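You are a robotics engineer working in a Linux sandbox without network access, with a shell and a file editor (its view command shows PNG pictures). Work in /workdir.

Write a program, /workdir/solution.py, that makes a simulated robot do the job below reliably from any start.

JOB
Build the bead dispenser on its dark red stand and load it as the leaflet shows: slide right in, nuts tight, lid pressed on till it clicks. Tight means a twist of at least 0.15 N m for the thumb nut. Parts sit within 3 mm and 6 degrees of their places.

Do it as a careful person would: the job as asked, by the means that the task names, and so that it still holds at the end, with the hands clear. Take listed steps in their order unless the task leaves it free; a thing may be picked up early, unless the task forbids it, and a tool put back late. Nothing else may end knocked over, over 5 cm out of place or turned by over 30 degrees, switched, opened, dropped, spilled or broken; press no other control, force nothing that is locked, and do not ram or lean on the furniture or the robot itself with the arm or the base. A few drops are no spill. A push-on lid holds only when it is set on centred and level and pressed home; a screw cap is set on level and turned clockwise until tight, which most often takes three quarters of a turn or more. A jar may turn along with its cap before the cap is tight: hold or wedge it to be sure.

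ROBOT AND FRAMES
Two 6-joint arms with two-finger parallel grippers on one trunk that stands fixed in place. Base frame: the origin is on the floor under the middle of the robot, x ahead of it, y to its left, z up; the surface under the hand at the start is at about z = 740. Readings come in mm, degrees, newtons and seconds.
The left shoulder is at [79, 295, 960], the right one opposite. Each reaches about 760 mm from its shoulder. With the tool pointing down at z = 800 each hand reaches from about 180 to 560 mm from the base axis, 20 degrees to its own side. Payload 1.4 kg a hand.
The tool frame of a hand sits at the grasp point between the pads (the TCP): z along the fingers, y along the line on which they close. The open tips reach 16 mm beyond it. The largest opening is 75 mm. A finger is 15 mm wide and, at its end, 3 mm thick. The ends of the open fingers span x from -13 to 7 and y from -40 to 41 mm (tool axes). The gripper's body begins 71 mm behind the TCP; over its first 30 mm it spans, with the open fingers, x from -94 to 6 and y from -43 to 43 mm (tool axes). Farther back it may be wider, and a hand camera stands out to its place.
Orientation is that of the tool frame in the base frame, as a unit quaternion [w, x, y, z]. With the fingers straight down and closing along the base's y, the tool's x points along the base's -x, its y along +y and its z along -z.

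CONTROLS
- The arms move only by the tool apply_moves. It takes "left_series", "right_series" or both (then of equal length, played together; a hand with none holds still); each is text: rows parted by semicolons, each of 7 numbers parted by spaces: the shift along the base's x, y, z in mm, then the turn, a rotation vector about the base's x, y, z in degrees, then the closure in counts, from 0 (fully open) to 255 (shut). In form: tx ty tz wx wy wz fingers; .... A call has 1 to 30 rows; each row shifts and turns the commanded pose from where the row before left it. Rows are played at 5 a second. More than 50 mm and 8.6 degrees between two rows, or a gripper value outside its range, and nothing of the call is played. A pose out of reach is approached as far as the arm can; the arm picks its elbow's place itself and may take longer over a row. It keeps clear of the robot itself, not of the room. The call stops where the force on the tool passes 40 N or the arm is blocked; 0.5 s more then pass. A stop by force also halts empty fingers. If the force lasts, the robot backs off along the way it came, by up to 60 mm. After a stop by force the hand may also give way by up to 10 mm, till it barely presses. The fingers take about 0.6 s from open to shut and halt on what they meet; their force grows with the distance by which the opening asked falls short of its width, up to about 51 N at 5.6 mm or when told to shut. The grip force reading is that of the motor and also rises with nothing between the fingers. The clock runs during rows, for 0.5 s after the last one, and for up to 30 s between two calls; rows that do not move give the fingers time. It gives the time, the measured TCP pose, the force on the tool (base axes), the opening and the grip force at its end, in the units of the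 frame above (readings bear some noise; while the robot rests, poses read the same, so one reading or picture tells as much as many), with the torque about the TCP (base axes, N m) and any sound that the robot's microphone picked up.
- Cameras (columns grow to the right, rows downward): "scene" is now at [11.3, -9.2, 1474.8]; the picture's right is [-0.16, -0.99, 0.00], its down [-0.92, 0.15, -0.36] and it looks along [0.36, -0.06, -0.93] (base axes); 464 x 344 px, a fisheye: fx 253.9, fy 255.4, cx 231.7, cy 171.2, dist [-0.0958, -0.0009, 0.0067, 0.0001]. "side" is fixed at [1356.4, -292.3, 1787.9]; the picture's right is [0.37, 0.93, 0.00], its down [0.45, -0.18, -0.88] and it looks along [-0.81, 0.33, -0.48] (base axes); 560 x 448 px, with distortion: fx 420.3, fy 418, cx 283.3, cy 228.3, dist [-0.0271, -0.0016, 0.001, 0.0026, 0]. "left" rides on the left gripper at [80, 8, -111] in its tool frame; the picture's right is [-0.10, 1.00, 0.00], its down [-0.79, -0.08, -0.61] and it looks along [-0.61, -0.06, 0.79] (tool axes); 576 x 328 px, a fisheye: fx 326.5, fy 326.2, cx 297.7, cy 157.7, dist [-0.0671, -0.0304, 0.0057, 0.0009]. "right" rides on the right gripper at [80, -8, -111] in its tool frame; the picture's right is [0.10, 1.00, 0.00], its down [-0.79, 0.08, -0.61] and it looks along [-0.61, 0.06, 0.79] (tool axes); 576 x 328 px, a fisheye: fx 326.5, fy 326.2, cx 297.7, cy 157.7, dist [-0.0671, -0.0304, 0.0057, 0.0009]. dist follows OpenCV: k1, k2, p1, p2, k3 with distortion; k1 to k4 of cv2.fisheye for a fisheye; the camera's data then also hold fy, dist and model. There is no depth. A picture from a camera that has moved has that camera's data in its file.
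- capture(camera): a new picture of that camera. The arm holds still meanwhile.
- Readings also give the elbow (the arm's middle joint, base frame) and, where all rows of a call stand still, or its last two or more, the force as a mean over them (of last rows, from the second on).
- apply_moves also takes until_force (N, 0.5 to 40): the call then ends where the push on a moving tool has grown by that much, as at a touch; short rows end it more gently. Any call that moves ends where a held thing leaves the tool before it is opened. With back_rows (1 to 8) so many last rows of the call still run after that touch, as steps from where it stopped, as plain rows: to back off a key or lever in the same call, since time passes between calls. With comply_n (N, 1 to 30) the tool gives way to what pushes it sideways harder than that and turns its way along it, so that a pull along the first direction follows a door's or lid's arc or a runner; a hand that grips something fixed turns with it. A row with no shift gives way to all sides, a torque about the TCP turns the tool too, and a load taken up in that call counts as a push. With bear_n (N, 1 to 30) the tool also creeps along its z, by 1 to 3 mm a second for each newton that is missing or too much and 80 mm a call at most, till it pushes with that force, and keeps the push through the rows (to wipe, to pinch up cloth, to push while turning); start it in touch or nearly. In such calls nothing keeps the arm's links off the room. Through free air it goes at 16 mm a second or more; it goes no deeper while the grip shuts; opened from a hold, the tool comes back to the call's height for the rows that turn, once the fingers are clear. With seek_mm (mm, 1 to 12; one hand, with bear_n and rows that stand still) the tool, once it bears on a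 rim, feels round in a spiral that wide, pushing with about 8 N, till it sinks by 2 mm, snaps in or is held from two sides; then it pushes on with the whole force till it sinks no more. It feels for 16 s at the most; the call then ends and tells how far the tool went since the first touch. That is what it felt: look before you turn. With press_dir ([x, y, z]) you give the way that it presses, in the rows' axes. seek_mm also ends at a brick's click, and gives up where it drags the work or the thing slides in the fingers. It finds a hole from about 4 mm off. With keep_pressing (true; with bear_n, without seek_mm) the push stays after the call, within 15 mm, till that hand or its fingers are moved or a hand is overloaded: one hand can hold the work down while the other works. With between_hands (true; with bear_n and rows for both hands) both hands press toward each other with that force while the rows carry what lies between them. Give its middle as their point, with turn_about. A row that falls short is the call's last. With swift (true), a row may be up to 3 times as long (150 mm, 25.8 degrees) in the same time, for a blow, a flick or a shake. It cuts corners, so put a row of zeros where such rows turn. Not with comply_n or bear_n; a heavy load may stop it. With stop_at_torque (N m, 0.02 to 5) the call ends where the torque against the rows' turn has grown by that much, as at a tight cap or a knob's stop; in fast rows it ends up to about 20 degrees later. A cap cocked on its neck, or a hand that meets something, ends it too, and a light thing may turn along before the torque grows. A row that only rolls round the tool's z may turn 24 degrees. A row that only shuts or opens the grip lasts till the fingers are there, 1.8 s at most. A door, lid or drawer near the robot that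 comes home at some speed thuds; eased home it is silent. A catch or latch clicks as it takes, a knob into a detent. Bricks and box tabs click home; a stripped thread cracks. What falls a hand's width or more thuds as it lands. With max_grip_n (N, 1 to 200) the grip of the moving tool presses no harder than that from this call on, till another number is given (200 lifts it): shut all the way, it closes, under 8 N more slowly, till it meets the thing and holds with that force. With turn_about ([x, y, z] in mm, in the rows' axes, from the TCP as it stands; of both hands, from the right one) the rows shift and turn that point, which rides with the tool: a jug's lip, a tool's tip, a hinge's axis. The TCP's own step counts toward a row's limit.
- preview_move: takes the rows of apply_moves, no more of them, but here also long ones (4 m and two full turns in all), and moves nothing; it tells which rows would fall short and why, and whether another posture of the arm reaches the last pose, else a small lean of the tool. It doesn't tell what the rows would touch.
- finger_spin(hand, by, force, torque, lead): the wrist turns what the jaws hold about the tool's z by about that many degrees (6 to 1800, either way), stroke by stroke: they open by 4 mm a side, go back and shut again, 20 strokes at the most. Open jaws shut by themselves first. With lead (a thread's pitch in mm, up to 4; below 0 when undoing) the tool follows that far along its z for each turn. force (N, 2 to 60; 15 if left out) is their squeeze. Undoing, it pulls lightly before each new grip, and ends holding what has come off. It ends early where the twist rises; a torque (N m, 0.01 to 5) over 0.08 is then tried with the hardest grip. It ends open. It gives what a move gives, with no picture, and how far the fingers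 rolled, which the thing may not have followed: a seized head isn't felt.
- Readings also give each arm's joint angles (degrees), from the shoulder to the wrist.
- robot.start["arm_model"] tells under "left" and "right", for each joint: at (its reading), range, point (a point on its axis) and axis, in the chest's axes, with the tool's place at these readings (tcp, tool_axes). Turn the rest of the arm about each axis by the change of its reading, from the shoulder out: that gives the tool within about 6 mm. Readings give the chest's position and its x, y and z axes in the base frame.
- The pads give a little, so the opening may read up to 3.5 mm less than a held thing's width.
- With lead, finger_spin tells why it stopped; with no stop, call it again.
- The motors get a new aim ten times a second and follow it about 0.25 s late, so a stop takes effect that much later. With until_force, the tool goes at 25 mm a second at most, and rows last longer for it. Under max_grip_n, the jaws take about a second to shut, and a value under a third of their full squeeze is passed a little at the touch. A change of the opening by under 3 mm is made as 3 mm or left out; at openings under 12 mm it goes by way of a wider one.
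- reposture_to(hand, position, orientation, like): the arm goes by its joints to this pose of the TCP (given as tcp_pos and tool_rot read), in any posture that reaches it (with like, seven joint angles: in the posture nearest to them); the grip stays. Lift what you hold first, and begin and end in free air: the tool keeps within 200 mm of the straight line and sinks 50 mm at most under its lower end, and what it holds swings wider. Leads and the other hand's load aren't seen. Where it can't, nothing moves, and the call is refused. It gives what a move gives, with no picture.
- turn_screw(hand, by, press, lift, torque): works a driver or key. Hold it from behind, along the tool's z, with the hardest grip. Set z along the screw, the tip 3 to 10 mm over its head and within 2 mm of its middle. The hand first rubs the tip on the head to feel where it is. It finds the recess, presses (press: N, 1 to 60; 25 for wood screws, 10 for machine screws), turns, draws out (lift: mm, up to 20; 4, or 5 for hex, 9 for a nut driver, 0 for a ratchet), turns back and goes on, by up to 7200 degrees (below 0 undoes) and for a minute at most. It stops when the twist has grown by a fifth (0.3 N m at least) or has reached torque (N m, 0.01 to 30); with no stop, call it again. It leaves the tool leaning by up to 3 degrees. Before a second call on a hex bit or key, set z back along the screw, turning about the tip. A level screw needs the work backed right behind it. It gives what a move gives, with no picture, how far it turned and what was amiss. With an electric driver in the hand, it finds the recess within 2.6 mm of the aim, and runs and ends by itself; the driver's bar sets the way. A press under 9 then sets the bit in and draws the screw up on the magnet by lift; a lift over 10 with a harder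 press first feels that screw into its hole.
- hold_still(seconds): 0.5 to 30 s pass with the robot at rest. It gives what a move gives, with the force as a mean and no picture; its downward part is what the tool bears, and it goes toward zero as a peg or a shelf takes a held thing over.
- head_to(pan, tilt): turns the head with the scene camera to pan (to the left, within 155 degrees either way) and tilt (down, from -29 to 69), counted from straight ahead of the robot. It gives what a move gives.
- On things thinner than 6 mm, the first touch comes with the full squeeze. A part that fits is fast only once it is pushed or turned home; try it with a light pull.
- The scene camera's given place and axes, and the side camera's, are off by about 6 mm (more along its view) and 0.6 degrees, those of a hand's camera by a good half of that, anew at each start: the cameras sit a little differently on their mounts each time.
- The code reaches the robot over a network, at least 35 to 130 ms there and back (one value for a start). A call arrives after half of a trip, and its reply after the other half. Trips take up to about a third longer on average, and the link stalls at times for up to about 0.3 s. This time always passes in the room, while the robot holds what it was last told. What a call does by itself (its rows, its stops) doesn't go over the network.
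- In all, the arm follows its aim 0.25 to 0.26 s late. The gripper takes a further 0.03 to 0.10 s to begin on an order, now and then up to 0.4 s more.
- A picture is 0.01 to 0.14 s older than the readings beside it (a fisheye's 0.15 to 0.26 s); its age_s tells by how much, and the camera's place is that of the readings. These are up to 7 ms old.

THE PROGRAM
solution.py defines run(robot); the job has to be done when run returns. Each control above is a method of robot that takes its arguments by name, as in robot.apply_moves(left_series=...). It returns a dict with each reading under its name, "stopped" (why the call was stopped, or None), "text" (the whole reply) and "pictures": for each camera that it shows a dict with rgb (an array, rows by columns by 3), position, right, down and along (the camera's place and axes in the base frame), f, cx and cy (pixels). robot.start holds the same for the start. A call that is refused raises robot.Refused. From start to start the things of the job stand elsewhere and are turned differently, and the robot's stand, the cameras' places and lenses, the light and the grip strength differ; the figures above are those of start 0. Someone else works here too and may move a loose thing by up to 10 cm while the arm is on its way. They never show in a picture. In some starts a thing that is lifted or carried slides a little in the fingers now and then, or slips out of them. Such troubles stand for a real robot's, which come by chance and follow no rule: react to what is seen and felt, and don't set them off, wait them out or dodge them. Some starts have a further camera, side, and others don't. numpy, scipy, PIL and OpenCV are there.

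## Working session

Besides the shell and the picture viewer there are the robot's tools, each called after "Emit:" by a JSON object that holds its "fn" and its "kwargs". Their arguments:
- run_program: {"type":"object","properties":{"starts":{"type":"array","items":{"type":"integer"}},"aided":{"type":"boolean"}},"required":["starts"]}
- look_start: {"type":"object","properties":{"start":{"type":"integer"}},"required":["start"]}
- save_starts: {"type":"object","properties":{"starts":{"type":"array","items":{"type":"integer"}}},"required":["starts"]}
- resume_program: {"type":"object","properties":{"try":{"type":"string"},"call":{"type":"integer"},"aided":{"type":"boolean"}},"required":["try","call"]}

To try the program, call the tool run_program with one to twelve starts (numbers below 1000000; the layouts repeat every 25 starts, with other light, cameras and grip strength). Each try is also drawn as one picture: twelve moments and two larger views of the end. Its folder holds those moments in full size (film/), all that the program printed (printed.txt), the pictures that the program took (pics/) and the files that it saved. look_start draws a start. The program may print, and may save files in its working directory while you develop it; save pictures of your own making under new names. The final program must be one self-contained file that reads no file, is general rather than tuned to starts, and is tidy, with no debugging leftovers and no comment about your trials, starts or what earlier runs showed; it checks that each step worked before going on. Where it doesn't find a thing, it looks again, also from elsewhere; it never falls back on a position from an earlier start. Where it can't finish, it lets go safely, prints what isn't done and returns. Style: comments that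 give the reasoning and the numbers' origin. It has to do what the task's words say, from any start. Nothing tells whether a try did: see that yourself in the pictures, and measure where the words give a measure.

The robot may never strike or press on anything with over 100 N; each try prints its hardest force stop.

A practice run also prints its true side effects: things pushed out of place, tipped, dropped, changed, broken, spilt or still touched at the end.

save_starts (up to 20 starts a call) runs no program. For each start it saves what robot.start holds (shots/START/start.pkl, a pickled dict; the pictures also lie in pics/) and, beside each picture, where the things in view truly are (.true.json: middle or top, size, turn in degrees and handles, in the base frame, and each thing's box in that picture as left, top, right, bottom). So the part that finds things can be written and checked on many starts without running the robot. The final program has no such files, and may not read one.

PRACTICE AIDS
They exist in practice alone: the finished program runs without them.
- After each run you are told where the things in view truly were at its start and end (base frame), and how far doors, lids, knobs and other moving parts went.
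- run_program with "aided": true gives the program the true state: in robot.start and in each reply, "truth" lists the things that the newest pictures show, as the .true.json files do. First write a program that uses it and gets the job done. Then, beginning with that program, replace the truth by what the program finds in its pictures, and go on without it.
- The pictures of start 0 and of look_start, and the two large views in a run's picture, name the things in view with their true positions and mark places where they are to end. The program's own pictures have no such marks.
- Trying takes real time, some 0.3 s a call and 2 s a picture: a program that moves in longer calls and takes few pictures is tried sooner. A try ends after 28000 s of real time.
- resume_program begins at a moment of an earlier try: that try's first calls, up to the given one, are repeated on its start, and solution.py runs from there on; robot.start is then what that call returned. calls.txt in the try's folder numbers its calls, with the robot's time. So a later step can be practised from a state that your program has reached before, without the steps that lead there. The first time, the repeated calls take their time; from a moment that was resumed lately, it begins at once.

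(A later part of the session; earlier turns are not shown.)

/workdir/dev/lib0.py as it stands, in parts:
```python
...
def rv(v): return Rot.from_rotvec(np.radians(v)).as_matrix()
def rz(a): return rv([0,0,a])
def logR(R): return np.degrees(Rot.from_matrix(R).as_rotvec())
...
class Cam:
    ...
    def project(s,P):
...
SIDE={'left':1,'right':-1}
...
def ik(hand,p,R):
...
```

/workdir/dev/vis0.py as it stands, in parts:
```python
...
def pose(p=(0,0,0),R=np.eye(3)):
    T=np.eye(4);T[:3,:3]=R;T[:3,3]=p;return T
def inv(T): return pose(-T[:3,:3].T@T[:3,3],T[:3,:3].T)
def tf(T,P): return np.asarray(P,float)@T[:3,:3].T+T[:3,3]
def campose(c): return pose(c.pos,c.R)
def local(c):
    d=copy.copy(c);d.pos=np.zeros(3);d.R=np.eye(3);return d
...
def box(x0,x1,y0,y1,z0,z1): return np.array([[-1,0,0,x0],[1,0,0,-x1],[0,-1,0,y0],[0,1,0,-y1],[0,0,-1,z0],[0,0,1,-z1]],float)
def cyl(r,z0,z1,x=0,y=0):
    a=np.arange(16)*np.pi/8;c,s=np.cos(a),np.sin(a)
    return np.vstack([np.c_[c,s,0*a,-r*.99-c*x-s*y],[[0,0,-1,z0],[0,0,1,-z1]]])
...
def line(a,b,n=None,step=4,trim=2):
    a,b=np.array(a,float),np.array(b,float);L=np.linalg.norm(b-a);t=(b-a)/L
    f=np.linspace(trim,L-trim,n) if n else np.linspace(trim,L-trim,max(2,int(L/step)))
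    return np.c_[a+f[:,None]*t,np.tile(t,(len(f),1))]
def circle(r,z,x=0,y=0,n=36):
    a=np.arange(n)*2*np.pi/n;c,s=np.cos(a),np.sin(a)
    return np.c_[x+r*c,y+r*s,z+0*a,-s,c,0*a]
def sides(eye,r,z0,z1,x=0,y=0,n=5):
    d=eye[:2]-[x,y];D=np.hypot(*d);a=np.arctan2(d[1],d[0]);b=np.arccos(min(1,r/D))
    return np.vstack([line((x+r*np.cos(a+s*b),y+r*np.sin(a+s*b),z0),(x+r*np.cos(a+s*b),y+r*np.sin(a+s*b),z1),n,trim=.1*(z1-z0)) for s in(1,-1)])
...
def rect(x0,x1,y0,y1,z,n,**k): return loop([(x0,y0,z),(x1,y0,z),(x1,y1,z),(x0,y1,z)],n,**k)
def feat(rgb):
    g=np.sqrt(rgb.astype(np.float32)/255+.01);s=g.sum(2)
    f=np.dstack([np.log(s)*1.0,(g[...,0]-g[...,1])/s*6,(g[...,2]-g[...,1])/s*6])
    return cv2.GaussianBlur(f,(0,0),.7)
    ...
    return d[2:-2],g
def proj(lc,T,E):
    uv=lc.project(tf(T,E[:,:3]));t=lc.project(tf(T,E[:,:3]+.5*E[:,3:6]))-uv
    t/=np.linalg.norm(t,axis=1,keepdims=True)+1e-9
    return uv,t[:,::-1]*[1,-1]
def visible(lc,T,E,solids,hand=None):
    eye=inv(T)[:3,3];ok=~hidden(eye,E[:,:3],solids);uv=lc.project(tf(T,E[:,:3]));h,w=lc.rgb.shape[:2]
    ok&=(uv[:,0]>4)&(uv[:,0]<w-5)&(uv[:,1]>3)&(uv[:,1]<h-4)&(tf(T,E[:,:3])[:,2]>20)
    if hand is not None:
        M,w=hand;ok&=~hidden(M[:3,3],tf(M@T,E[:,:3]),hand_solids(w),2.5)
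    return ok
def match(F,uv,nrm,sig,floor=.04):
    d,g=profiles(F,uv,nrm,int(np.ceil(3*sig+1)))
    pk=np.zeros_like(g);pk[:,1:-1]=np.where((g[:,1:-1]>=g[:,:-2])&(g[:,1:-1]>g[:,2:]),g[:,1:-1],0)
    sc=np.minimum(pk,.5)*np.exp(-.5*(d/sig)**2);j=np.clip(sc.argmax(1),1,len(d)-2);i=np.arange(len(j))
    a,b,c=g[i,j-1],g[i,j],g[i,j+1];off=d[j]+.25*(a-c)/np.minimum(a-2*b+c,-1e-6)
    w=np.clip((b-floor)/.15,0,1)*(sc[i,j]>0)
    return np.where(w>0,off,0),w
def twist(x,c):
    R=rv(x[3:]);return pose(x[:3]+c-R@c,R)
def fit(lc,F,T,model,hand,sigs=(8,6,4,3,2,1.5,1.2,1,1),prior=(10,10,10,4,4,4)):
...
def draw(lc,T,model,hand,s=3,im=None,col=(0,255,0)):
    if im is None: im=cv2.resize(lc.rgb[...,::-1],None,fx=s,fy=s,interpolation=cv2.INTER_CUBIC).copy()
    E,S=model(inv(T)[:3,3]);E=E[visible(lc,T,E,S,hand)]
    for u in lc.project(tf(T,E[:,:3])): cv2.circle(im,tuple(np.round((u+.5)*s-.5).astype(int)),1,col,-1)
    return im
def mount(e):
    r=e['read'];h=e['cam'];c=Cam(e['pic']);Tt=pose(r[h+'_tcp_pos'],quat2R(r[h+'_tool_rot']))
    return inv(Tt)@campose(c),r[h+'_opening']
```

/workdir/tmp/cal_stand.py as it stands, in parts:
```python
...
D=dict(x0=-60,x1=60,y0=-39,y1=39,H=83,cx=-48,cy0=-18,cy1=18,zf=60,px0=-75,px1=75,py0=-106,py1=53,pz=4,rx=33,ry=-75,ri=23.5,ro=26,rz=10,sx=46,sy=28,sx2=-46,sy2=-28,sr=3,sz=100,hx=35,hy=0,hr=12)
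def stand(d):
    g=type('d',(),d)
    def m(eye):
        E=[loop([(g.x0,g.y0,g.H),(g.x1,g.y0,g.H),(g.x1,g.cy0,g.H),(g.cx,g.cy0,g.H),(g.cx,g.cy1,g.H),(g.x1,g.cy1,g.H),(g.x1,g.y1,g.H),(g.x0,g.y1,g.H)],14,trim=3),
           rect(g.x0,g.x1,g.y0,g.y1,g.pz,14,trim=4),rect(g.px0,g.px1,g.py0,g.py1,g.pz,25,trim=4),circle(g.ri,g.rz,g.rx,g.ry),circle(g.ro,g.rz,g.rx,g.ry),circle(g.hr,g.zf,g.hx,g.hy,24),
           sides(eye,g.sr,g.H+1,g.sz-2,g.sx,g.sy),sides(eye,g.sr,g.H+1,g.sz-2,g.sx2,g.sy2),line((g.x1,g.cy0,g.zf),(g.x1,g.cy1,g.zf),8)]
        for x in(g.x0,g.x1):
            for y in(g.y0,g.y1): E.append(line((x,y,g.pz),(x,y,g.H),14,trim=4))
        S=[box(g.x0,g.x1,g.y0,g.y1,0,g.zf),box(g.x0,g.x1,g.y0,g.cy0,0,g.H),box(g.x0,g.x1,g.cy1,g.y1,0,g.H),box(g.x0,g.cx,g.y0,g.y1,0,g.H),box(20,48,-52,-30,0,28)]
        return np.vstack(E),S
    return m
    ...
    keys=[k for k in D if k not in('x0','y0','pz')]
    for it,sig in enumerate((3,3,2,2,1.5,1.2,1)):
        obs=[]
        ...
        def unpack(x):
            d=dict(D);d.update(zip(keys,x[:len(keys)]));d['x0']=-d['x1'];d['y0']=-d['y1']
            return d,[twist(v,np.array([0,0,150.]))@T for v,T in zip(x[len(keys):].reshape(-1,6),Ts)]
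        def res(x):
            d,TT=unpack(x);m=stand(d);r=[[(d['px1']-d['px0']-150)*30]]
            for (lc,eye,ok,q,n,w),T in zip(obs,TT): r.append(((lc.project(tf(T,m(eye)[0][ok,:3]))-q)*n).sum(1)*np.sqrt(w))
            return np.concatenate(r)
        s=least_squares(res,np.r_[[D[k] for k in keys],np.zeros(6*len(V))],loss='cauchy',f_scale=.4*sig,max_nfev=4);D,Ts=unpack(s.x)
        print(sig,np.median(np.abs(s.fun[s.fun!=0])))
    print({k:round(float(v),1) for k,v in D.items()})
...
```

View /workdir/tmp/m.png

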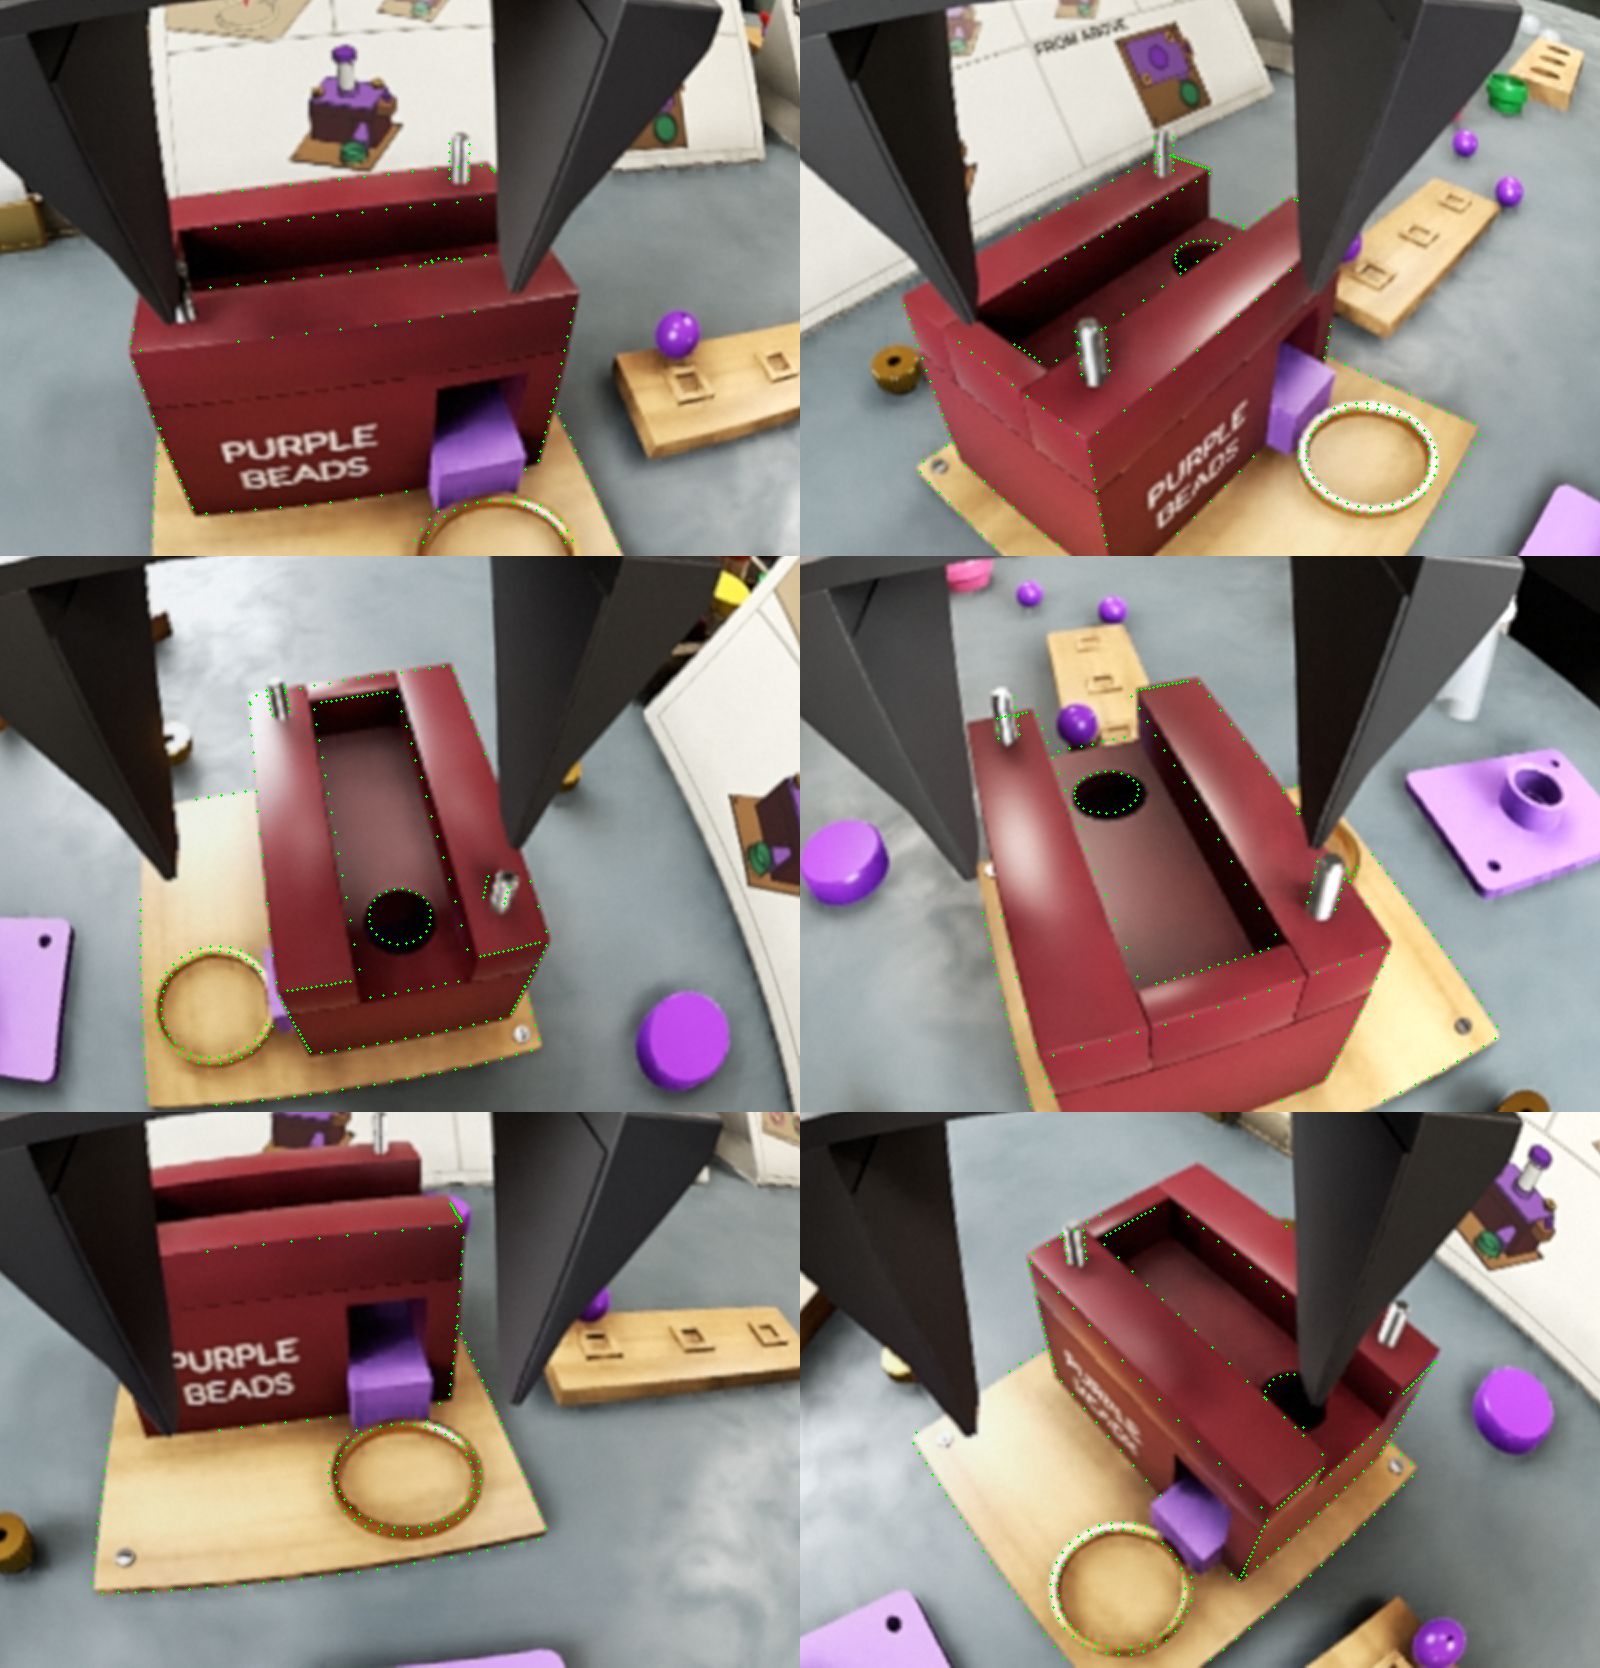

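```bash
cd /workdir; python3 - <<'E'
import re
s=open('dev/vis0.py').read()
a=s.index('def feat(');b=s.index('def proj(')
s=s[:a]+'''MIX=np.array([[.33,.33,.33],[.9,-.9,0],[-.45,-.45,.9]],np.float32)
def feat(rgb):
    return cv2.GaussianBlur(rgb.astype(np.float32)@MIX.T/255,(0,0),.6)
def profiles(F,uv,nrm,L,step=.5):
    d=np.arange(-L-1,L+1.01,step);tg=nrm[:,::-1]*[1,-1];acc=0
    for o in(-1.2,0,1.2):
        q=(uv+o*tg)[:,None]+d[None,:,None]*nrm[:,None];q=q.astype(np.float32)
        acc=acc+cv2.remap(F,q[...,0],q[...,1],cv2.INTER_CUBIC,borderMode=cv2.BORDER_REPLICATE)/3
    g=np.linalg.norm(acc[:,4:]-acc[:,:-4],axis=2)/(acc[...,0].mean(1,keepdims=True)*.7+.15)
    return d[2:-2],g
'''+s[b:]
s+='''
def gn(res,x,scale,it=3,eps=.01):
    for _ in range(it):
        r=res(x);J=np.stack([(res(x+e*eps)-r)/eps for e in np.eye(len(x))],1);dx=0*x
        for _ in range(6):
            w=1/(1+((r+J@dx)/scale)**2);dx=-np.linalg.solve(J.T@(J*w[:,None])+1e-2*np.eye(len(x)),J.T@(w*r))
        x=x+dx
    return x,res(x)
'''
open('dev/vis0.py','w').write(s)
s=open('tmp/cal_stand.py').read()
s=s.replace("s=least_squares(res,np.r_[[D[k] for k in keys],np.zeros(6*len(V))],loss='cauchy',f_scale=.4*sig,max_nfev=4);D,Ts=unpack(s.x)","x,r=gn(res,np.r_[[D[k] for k in keys],np.zeros(6*len(V))],.4*sig,1);D,Ts=unpack(x)").replace("np.median(np.abs(s.fun[s.fun!=0]))","np.median(np.abs(r[r!=0]))").replace("(3,3,2,2,1.5,1.2,1)","(4,3,3,3,2,2,2,1.5,1.2,1,1)")
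s=s.replace("rect(g.px0,g.px1,g.py0,g.py1,g.pz,25,trim=4)","board(eye,g)")
s=s.replace("def stand(d):","""def board(eye,g):
    c=[(g.px0,g.py0),(g.px1,g.py0),(g.px1,g.py1),(g.px0,g.py1)];near=[eye[1]<g.py0,eye[0]>g.px1,eye[1]>g.py1,eye[0]<g.px0]
    return np.vstack([line((*c[i],g.pz*(not near[i])),(*c[(i+1)%4],g.pz*(not near[i])),25,trim=4) for i in range(4)]) if 0 else rect(g.px0,g.px1,g.py0,g.py1,g.pz,25,trim=4)
def stand(d):""")
open('tmp/cal_stand.py','w').write(s)
E
time python3 tmp/cal_stand.py | tail -13
```

```text
289 0.6977584958076477
4 0.26904099310996976
3 0.24473164807225234
3 0.24514280279265546
3 0.245675891012547
2 0.22237689922959214
2 0.21922032573189476
2 0.2170657636566912
1.5 0.20078852008146902
1.2 0.1935137678087595
1 0.17955842289411125
1 0.17285724274865533
{'x0': -59.8, 'x1': 59.8, 'y0': -39.8, 'y1': 39.8, 'H': 81.4, 'cx': -50.5, 'cy0': -17.5, 'cy1': 17.4, 'zf': 60.3, 'px0': -75.0, 'px1': 75.0, 'py0': -107.7, 'py1': 49.8, 'pz': 4.0, 'rx': 33.6, 'ry': -76.0, 'ri': 24.2, 'ro': 24.2, 'rz': 6.5, 'sx': 45.2, 'sy': 27.3, 'sx2': -45.1, 'sy2': -28.3, 'sr': 2.8, 'sz': 99.4, 'hx': 34.1, 'hy': 0.0, 'hr': 11.6}
real	0m14.646s
user	0m15.990s
sys	0m0.084s
```

```bash
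cd /workdir; cat > tmp/cal_parts.py <<'E'
import sys,glob,json; sys.path.insert(0,'/workdir/dev')
from vis0 import *
LOG=pickle.load(open('/workdir/runs/005_start1/log.pkl','rb'))
def G(d): return type('d',(),d)
def slide(d):
    g=G(d)
    return lambda eye:(np.vstack([rect(-g.L,g.L,-g.W,g.W,g.H,16,trim=4),rect(-g.L,g.L,-g.W,g.W,0,16,trim=4),circle(g.hr,g.H,g.hx,0,24),circle(g.kr,g.k1,g.kx,0,20),circle(g.kr,g.k0,g.kx,0,20),sides(eye,g.kr,g.k0,g.k1,g.kx)]+[line((x*(g.L-.5),y*(g.W-.5),0),(x*(g.L-.5),y*(g.W-.5),g.H),5,trim=3) for x in(1,-1) for y in(1,-1)]),[box(-g.L,g.L,-g.W,g.W,0,g.H),cyl(g.kr,g.k0,g.k1,g.kx)])
def cover(d):
    g=G(d)
    return lambda eye:(np.vstack([rect(-g.L,g.L,-g.W,g.W,g.H,16,trim=8),rect(-g.L,g.L,-g.W,g.W,0,16,trim=8),circle(g.hr,g.H,g.hx,g.hy,12),circle(g.hr,g.H,-g.hx,-g.hy,12),circle(g.ro,g.t),circle(g.ri,g.t),circle(g.ro,g.H),sides(eye,g.ro,g.H,g.t)]),[box(-g.L,g.L,-g.W,g.W,0,g.H),cyl(g.ro,0,g.t)])
def tube(d):
    g=G(d)
    return lambda eye:(np.vstack([circle(g.r,0),sides(eye,g.r,0,g.c0,n=14),circle(g.cr,g.c0),circle(g.cr,g.c1),circle(g.nr,g.t),circle(g.ni,g.t),sides(eye,g.cr,g.c0,g.c1),sides(eye,g.nr,g.c1,g.t)]),[cyl(g.r,0,g.t),cyl(g.cr,g.c0,g.c1),cyl(g.nr,g.c1,g.t)])
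def can(d):
    g=G(d)
    return lambda eye:(np.vstack([circle(g.r,0),sides(eye,g.r,0,g.t),circle(g.r,g.t)]+([circle(g.ri,g.t,n=20)] if 'ri' in d else [])),[cyl(g.r,0,g.t)])
def calib(name,mk,D,fixed,views,sigs=(4,3,3,2,2,1.5,1.2,1,1)):
    V=[];Ts=[];T0=[]
    for i,TS in views:
        c=Cam(LOG[i]['pic']);h=mount(LOG[i]);F=feat(c.rgb);best=None
        C=campose(c)@inv(h[0])@pose([1,0,3],rz(3.5 if LOG[i]['cam']=='left' else 0))@h[0]
        for dx in(0,-5,5):
            for dy in(0,-5,5):
                T,q=fit(local(c),F,pose([dx,dy,0])@inv(C)@TS,mk(D),h,prior=(8,8,8,2,2,2))
                if best is None or q['good']>best[1]: best=T,q['good']
        V.append((c,h,F));Ts.append(best[0]);T0.append(inv(C)@TS)
    keys=[k for k in D if k not in fixed]
    for sig in sigs:
        obs=[]
        for (c,h,F),T in zip(V,Ts):
            lc=local(c);eye=inv(T)[:3,3];E,S=mk(D)(eye);ok=visible(lc,T,E,S,h);uv,n=proj(lc,T,E[ok]);off,w=match(F,uv,n,sig);obs.append((lc,eye,ok,uv+off[:,None]*n,n,w))
        def unpack(x):
            d=dict(D);d.update(zip(keys,x[:len(keys)]))
            return d,[twist(v,np.array([0,0,150.]))@T for v,T in zip(x[len(keys):].reshape(-1,6),Ts)]
        def res(x):
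            d,TT=unpack(x);m=mk(d);r=[]
            for (lc,eye,ok,q,n,w),T,Ta in zip(obs,TT,T0): r+=[((lc.project(tf(T,m(eye)[0][ok,:3]))-q)*n).sum(1)*np.sqrt(w),logR(T[:3,:3]@Ta[:3,:3].T)*.15]
            return np.concatenate(r)
        x,r=gn(res,np.r_[[D[k] for k in keys],np.zeros(6*len(V))],.4*sig,1);D,Ts=unpack(x)
    print(name,np.median(np.abs(r[r!=0])).round(2),{k:round(float(v),1) for k,v in D.items()})
    out=[]
    for (c,h,F),T in list(zip(V,Ts))[:3]:
        im=cv2.copyMakeBorder(draw(local(c),T,mk(D),h,3),300,300,300,300,0);u=(local(c).project(tf(T,[0,0,D.get('t',20)/2]))*3).astype(int)+300
        u=np.clip(u,[300,200],[im.shape[1]-300,im.shape[0]-200]);out.append(cv2.rotate(im[u[1]-170:u[1]+170,u[0]-300:u[0]+300],cv2.ROTATE_180))
    return np.hstack((out*3)[:3])
A=pose([447,426,740],rz(-155));B=pose([391,433,740],rz(-154))
ims=[calib('slide',slide,dict(L=67.5,W=17,H=21,hx=-17.5,hr=11.5,kx=57,kr=8,k0=27,k1=36),['L'],[(0,A),(2,B),(1,B),(4,B),(5,B)]),
calib('cover',cover,dict(L=58,W=40,H=6,hx=45,hy=28,hr=3.8,ro=17,ri=14.5,t=21),['L'],[(i,pose([350,213,740],rz(173))) for i in(9,10,11,19,20)]),
calib('tube',tube,dict(r=14,c0=68,c1=74,cr=20,nr=18,ni=15.5,t=82),['cr'],[(i,pose([323,119,740])) for i in(8,11,12)]),
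calib('nut',can,dict(r=11,t=14,ri=3),['r'],[(i,pose([464,340,740])) for i in(6,7,1,3)]),
calib('cup',can,dict(r=22,t=19,ri=20),['r'],[(i,pose([350,33,740])) for i in(25,26)])]
cv2.imwrite('/workdir/tmp/m.png',np.vstack(ims))
E
time python3 tmp/cal_parts.py
```

```text
slide 0.18 {'L': 67.5, 'W': 16.9, 'H': 21.6, 'hx': -17.5, 'hr': 11.3, 'kx': 56.4, 'kr': 7.8, 'k0': 26.3, 'k1': 35.7}
cover 0.12 {'L': 58.0, 'W': 40.1, 'H': 0.0, 'hx': 44.7, 'hy': 28.1, 'hr': 3.0, 'ro': 17.7, 'ri': 14.1, 't': 14.4}
tube 0.28 {'r': 13.6, 'c0': 65.5, 'c1': 70.6, 'cr': 20.0, 'nr': 17.0, 'ni': 17.0, 't': 77.4}
nut 0.29 {'r': 11.0, 't': 11.1, 'ri': 3.1}
cup 0.13 {'r': 22.0, 't': 18.4, 'ri': 19.2}
real	0m6.492s
user	0m8.333s
sys	0m0.107s
```

View /workdir/tmp/m.png

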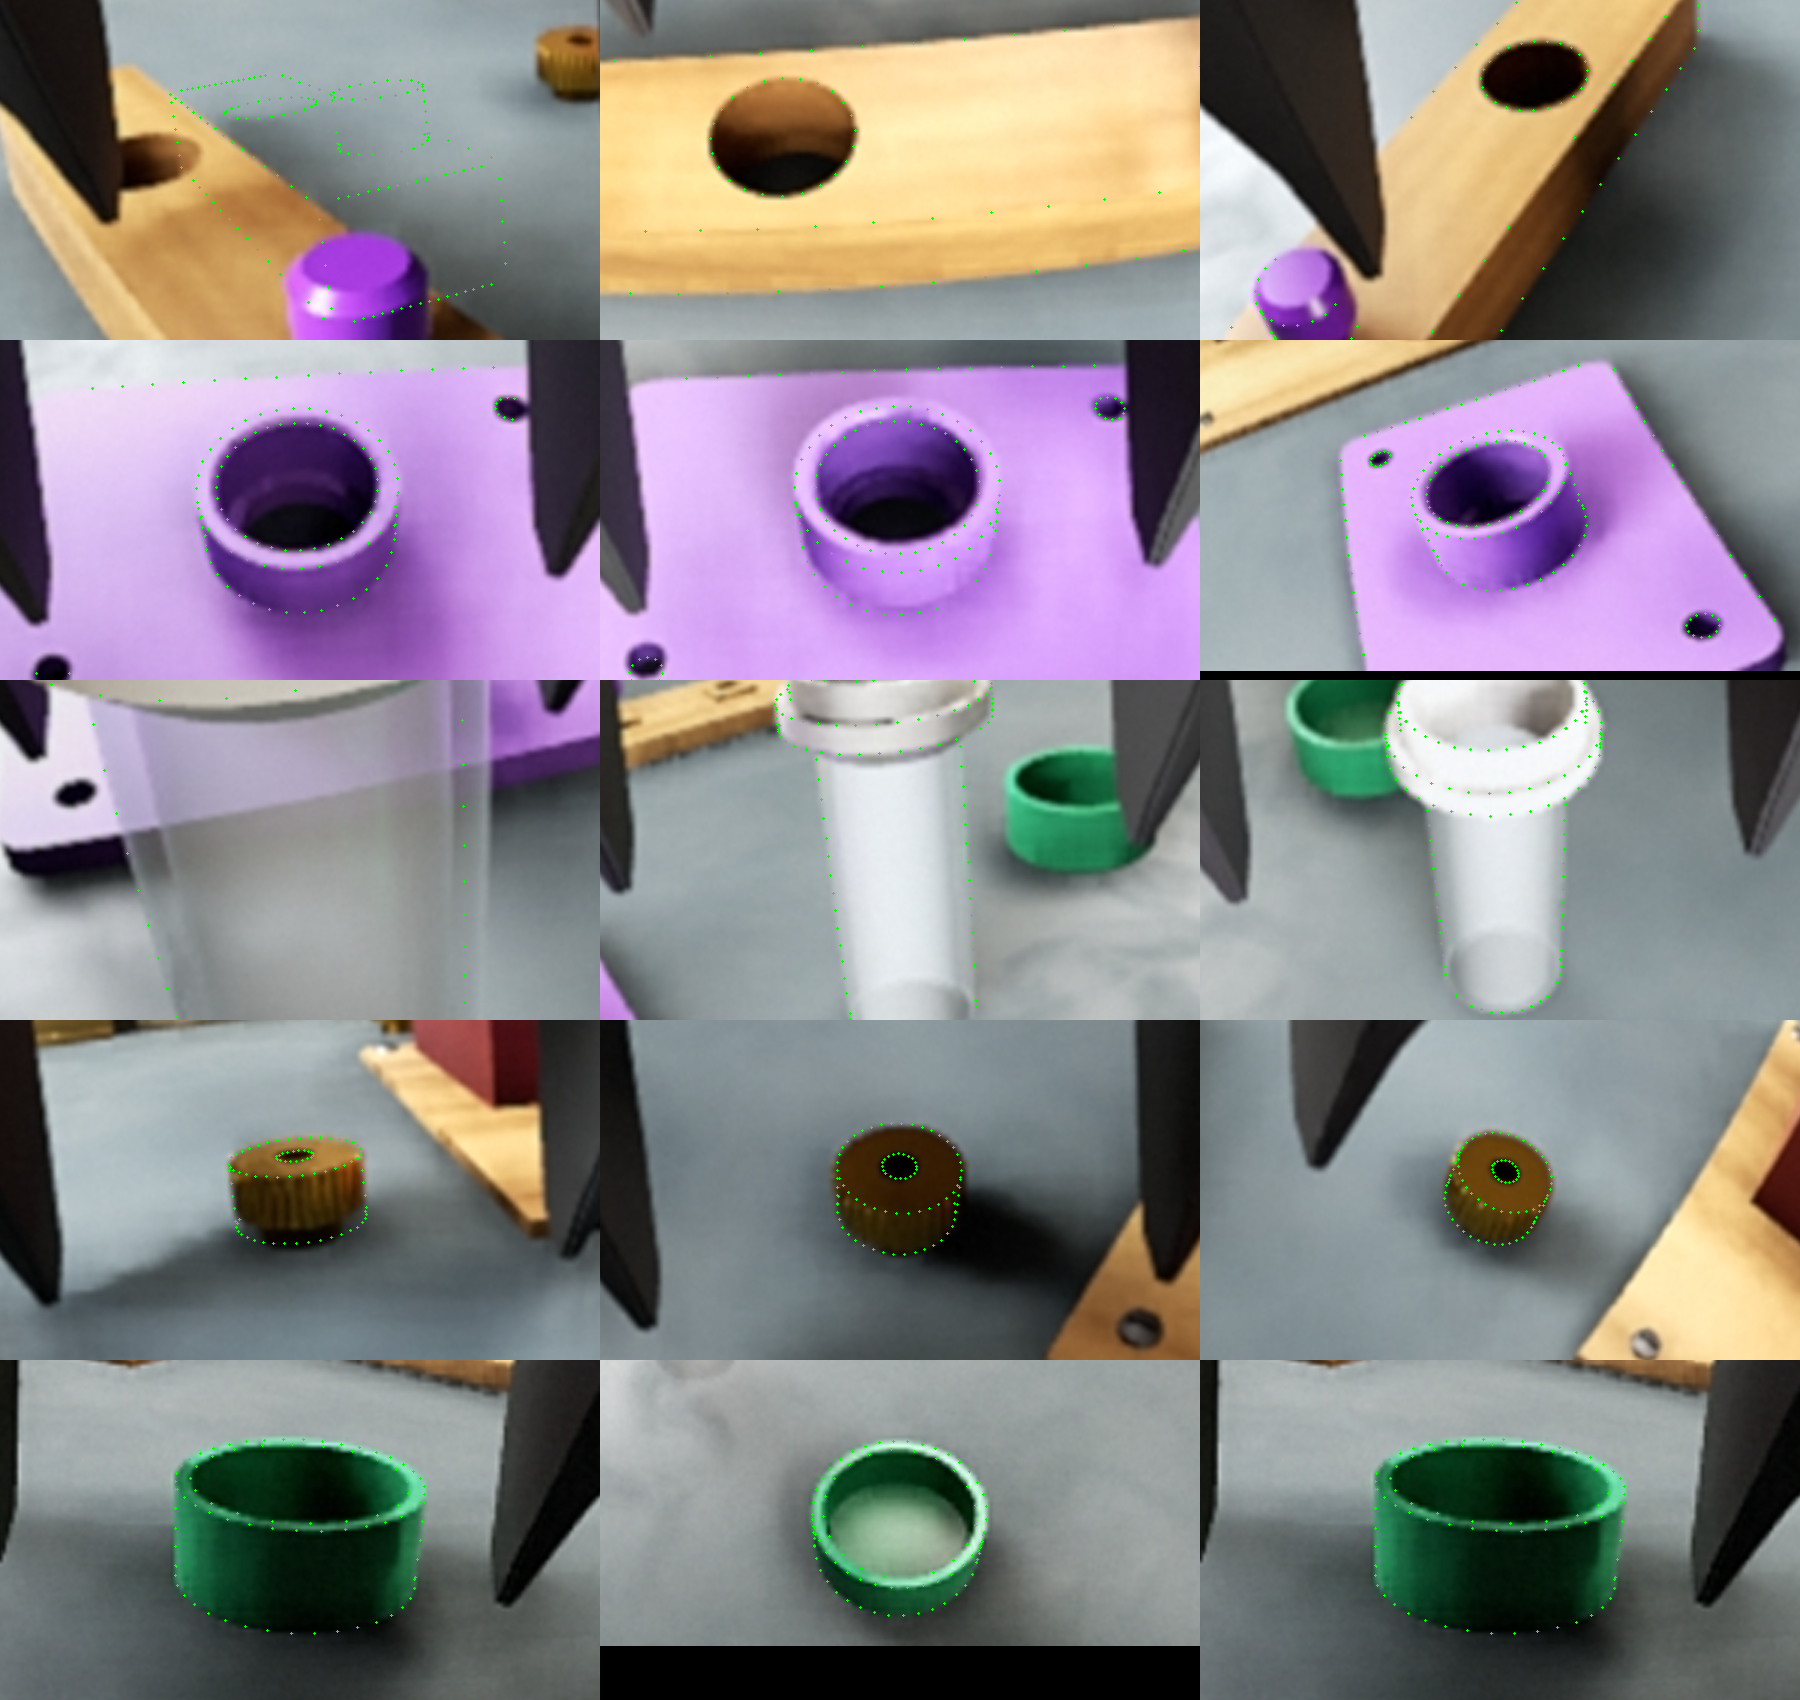

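```bash
cd /workdir; cat >> dev/lib0.py <<'E'
def fk_frames(hand,q):
    sg=SIDE[hand]
    P=np.array([[60,300*sg,919],[80,300*sg,960],[80,300*sg,1224],[20,300*sg,1469],[20,300*sg,1543],[20,300*sg,1543.]])
    A=np.array([[0,0,-sg],[0,1,0],[0,1,0],[0,1,0],[-sg,0,0],[0,1,0.]])
    T=np.eye(4);ax=[];pt=[]
    for p,a,v in zip(P,A,q):
        ax.append(T[:3,:3]@a);pt.append(T[:3,:3]@p+T[:3,3]);R=rv(a*v);S=np.eye(4);S[:3,:3]=R;S[:3,3]=p-R@p;T=T@S
    T0=np.eye(4);T0[:3,:3]=np.array([[1,0,0],[0,0,sg],[0,-sg,0]]).T;T0[:3,3]=[64,133.7*sg,1543]
    return T@T0,np.array(pt),np.array(ax)
E
cat > tmp/t.py <<'E'
import sys,glob,json; sys.path.insert(0,'/workdir/dev')
from vis0 import *
D,Ts,V=pickle.load(open('/workdir/tmp/stand.pkl','rb'))
M=V[0][1][0];TS=pose([554,229,740],rz(-90));Q=[]
for (c,h),T in zip(V,Ts):
    Tr=campose(c)@inv(M);Tt=TS@inv(T)@inv(M);q=ik('left',Tr[:3,3],Tr[:3,:3]);Q.append(q)
    E=inv(Tr)@Tt
    print(q.round(0),'base dp',Tt[:3,3]-Tr[:3,3],'tool rot',logR(E[:3,:3]),'dq',ik('left',Tt[:3,3],Tt[:3,:3])-q, np.abs(fk_frames('left',q)[0]-Tr).max().round(2))
def res(x):
    r=[]
    for q,T in zip(Q,Ts):
        Tm=fk_frames('left',q+x[:6])[0]@M@pose(x[6:9],rv(x[9:12]))
        E=inv(Tm@inv(M))@pose([554+x[12],229+x[13],740],rz(-90+x[14]))@inv(T)@inv(M);r+=[E[:3,3],logR(E[:3,:3])*3]
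    return np.concatenate(r+[x[:6]/3,x[6:9]/3,x[9:12]/.4,x[12:]/1])
x,r=gn(res,np.zeros(15),3,4);print(x);print(r[:-15].reshape(-1,6)/[1,1,1,3,3,3])
E
python3 tmp/t.py
```

```text
[ 7. 64. 32. 86. 90.  7.] base dp [-2.37 -2.17 -4.95] tool rot [0.61 1.05 3.44] dq [ 0.35  1.06 -0.72  0.63 -0.72 -3.11] 0.0
[ 9. 35. 88. 37. 93.  8.] base dp [-1.61 -1.25 -5.74] tool rot [0.38 1.27 3.34] dq [ 0.32  1.23 -0.83  0.83 -0.43 -2.98] 0.0
[ 11.  22. 119.  -1.  97.   8.] base dp [-0.13 -0.73 -7.26] tool rot [1.18 1.12 4.87] dq [ 0.1   1.41 -0.71  0.3  -1.23 -4.68] 0.0
[ 14.  41.  76.  51. 106.  53.] base dp [-1.46  0.11 -5.51] tool rot [-0.81  1.79  3.92] dq [-0.09  2.3  -2.85  2.36 -0.89 -3.52] 0.0
[  3.  39.  81.  45.  78. -35.] base dp [-1.9  -3.09 -5.25] tool rot [1.07 0.04 3.29] dq [ 0.36  0.21  0.83 -0.43 -0.73 -3.08] 0.0
[ 9. 58. 39. 84. 90. 99.] base dp [-1.86 -0.16 -5.95] tool rot [-1.83  0.88  3.53] dq [-0.35  3.99 -6.04  3.76 -1.07 -3.89] 0.0
[  7.  51.  47.  83.  89. 118.] base dp [-2.42 -3.19 -5.7 ] tool rot [-2.05  0.51  3.7 ] dq [-0.2   2.78 -3.62  2.48 -1.34 -3.94] 0.0
[  5.  34.  76.  60.  88. -14.] base dp [-1.92 -2.48 -5.23] tool rot [1.11 0.76 3.48] dq [ 0.37  0.63  0.19  0.2  -0.8  -3.17] 0.0
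[ 20.  17. 111.  27. 109.  36.] base dp [-1.43 -1.25 -6.48] tool rot [-0.13  1.69  4.43] dq [ 0.26  1.83 -1.4   1.2  -0.73 -3.69] 0.0
[  7.  62.  40.  79.  80. -93.] base dp [-2.75 -2.56 -5.99] tool rot [ 0.23 -1.66  3.26] dq [-0.26 -1.53  4.21 -2.25 -1.63 -3.59] 0.0
[ 10.  56.  50.  73. 100.  80.] base dp [-1.7  -0.01 -5.25] tool rot [-1.53  1.41  3.6 ] dq [-0.28  3.39 -5.09  3.46 -1.08 -3.59] 0.0
[10. 37. 73. 60. 92. 10.] base dp [-2.26 -2.54 -4.83] tool rot [0.5  1.3  3.78] dq [ 0.49  1.11 -0.7   0.81 -0.61 -3.27] 0.0
[ 9. 56. 48. 77. 90. 10.] base dp [-2.21 -2.13 -5.22] tool rot [0.44 1.28 3.37] dq [ 0.38  1.42 -1.23  1.01 -0.62 -3.  ] 0.0
[ 12.  28. 103.  34.  93.  12.] base dp [-1.13 -1.67 -4.72] tool rot [0.28 1.75 3.54] dq [ 0.41  1.75 -1.67  1.62 -0.48 -3.07] 0.0
[ 12.  50.  59.  72.  90. -48.] base dp [-2.49 -1.13 -5.66] tool rot [ 1.25 -0.77  3.21] dq [-0.1  -0.49  2.04 -1.09 -1.39 -3.32] 0.0
[ 7. 48. 62. 70. 90. 68.] base dp [-2.02 -2.77 -4.61] tool rot [-1.27  1.66  3.8 ] dq [ 0.16  2.78 -3.6   2.67 -1.   -3.67] 0.0
[-0.23  0.62 -0.26  0.85 -1.33 -3.69 -3.45 -0.93  2.04 -0.05  0.29  0.51 -1.18  0.16 -0.11]
[[-0.14 -0.43 -0.02 -0.09 -0.16 -0.12]
 [ 0.12  0.46 -0.22 -0.14  0.03 -0.31]
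 [ 0.31  1.01  0.66  0.73 -0.13  1.09]
 [-1.02  0.44 -0.26 -0.1   0.14 -0.  ]
 [-0.22 -0.5  -0.34 -0.06  0.02 -0.03]
 [-1.16 -0.46  0.82  0.06 -0.19 -0.04]
 [ 1.57  0.74  0.49  0.15 -0.06  0.16]
 [ 0.33 -0.26 -0.05  0.09  0.09 -0.03]
 [ 0.69 -0.01  0.17  0.11  0.11  0.44]
 [-0.27  0.36 -0.31 -0.25 -0.1  -0.09]
 [-1.21 -0.38 -0.22 -0.04 -0.01 -0.17]
 [ 0.51 -0.77 -0.45 -0.05  0.03  0.18]
 [-0.19 -0.42  0.35 -0.19  0.03 -0.19]
 [-0.77  0.26 -0.21 -0.19  0.46 -0.1 ]
 [ 0.55  0.38 -0.27 -0.02 -0.41 -0.34]
 [ 0.88 -0.71  0.18 -0.18  0.07  0.24]]
```

```bash
cd /workdir; cat > tmp/t.py <<'E'
import sys,glob,json; sys.path.insert(0,'/workdir/dev')
from vis0 import *
out=[]
for s,h in((6,'left'),(1,'left'),(5,'right')):
    d=pickle.load(open(f'/workdir/shots/{s}/start.pkl','rb'));e=dict(read=d,cam=h,pic=d['pictures'][h]);M,w=mount(e);lc=local(Cam(e['pic']))
    im=cv2.resize(lc.rgb[...,::-1],None,fx=3,fy=3,interpolation=cv2.INTER_CUBIC);im=(255*(im/255.)**.7).astype(np.uint8).copy()
    for sg in(1,-1):
        for x,t,z in((7,0,16),(7,3,16),(0,0,16),(-13,0,0),(7,0,0),(7,8,0),(-40,0,-28),(-60,0,-42),(7,0,-20),(7,15,-20),(7,0,-44),(7,28,-44)):
            u=lc.project(tf(inv(M),[x,sg*(37.5+t),z]));cv2.circle(im,tuple(np.round(u*3+1).astype(int)),3,(0,255,0),-1)
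    out.append(cv2.rotate(im,cv2.ROTATE_180)[100:700,100:1500])
cv2.imwrite('/workdir/tmp/m.png',np.vstack(out))
E
python3 tmp/t.py
```

```text
(no output)
```

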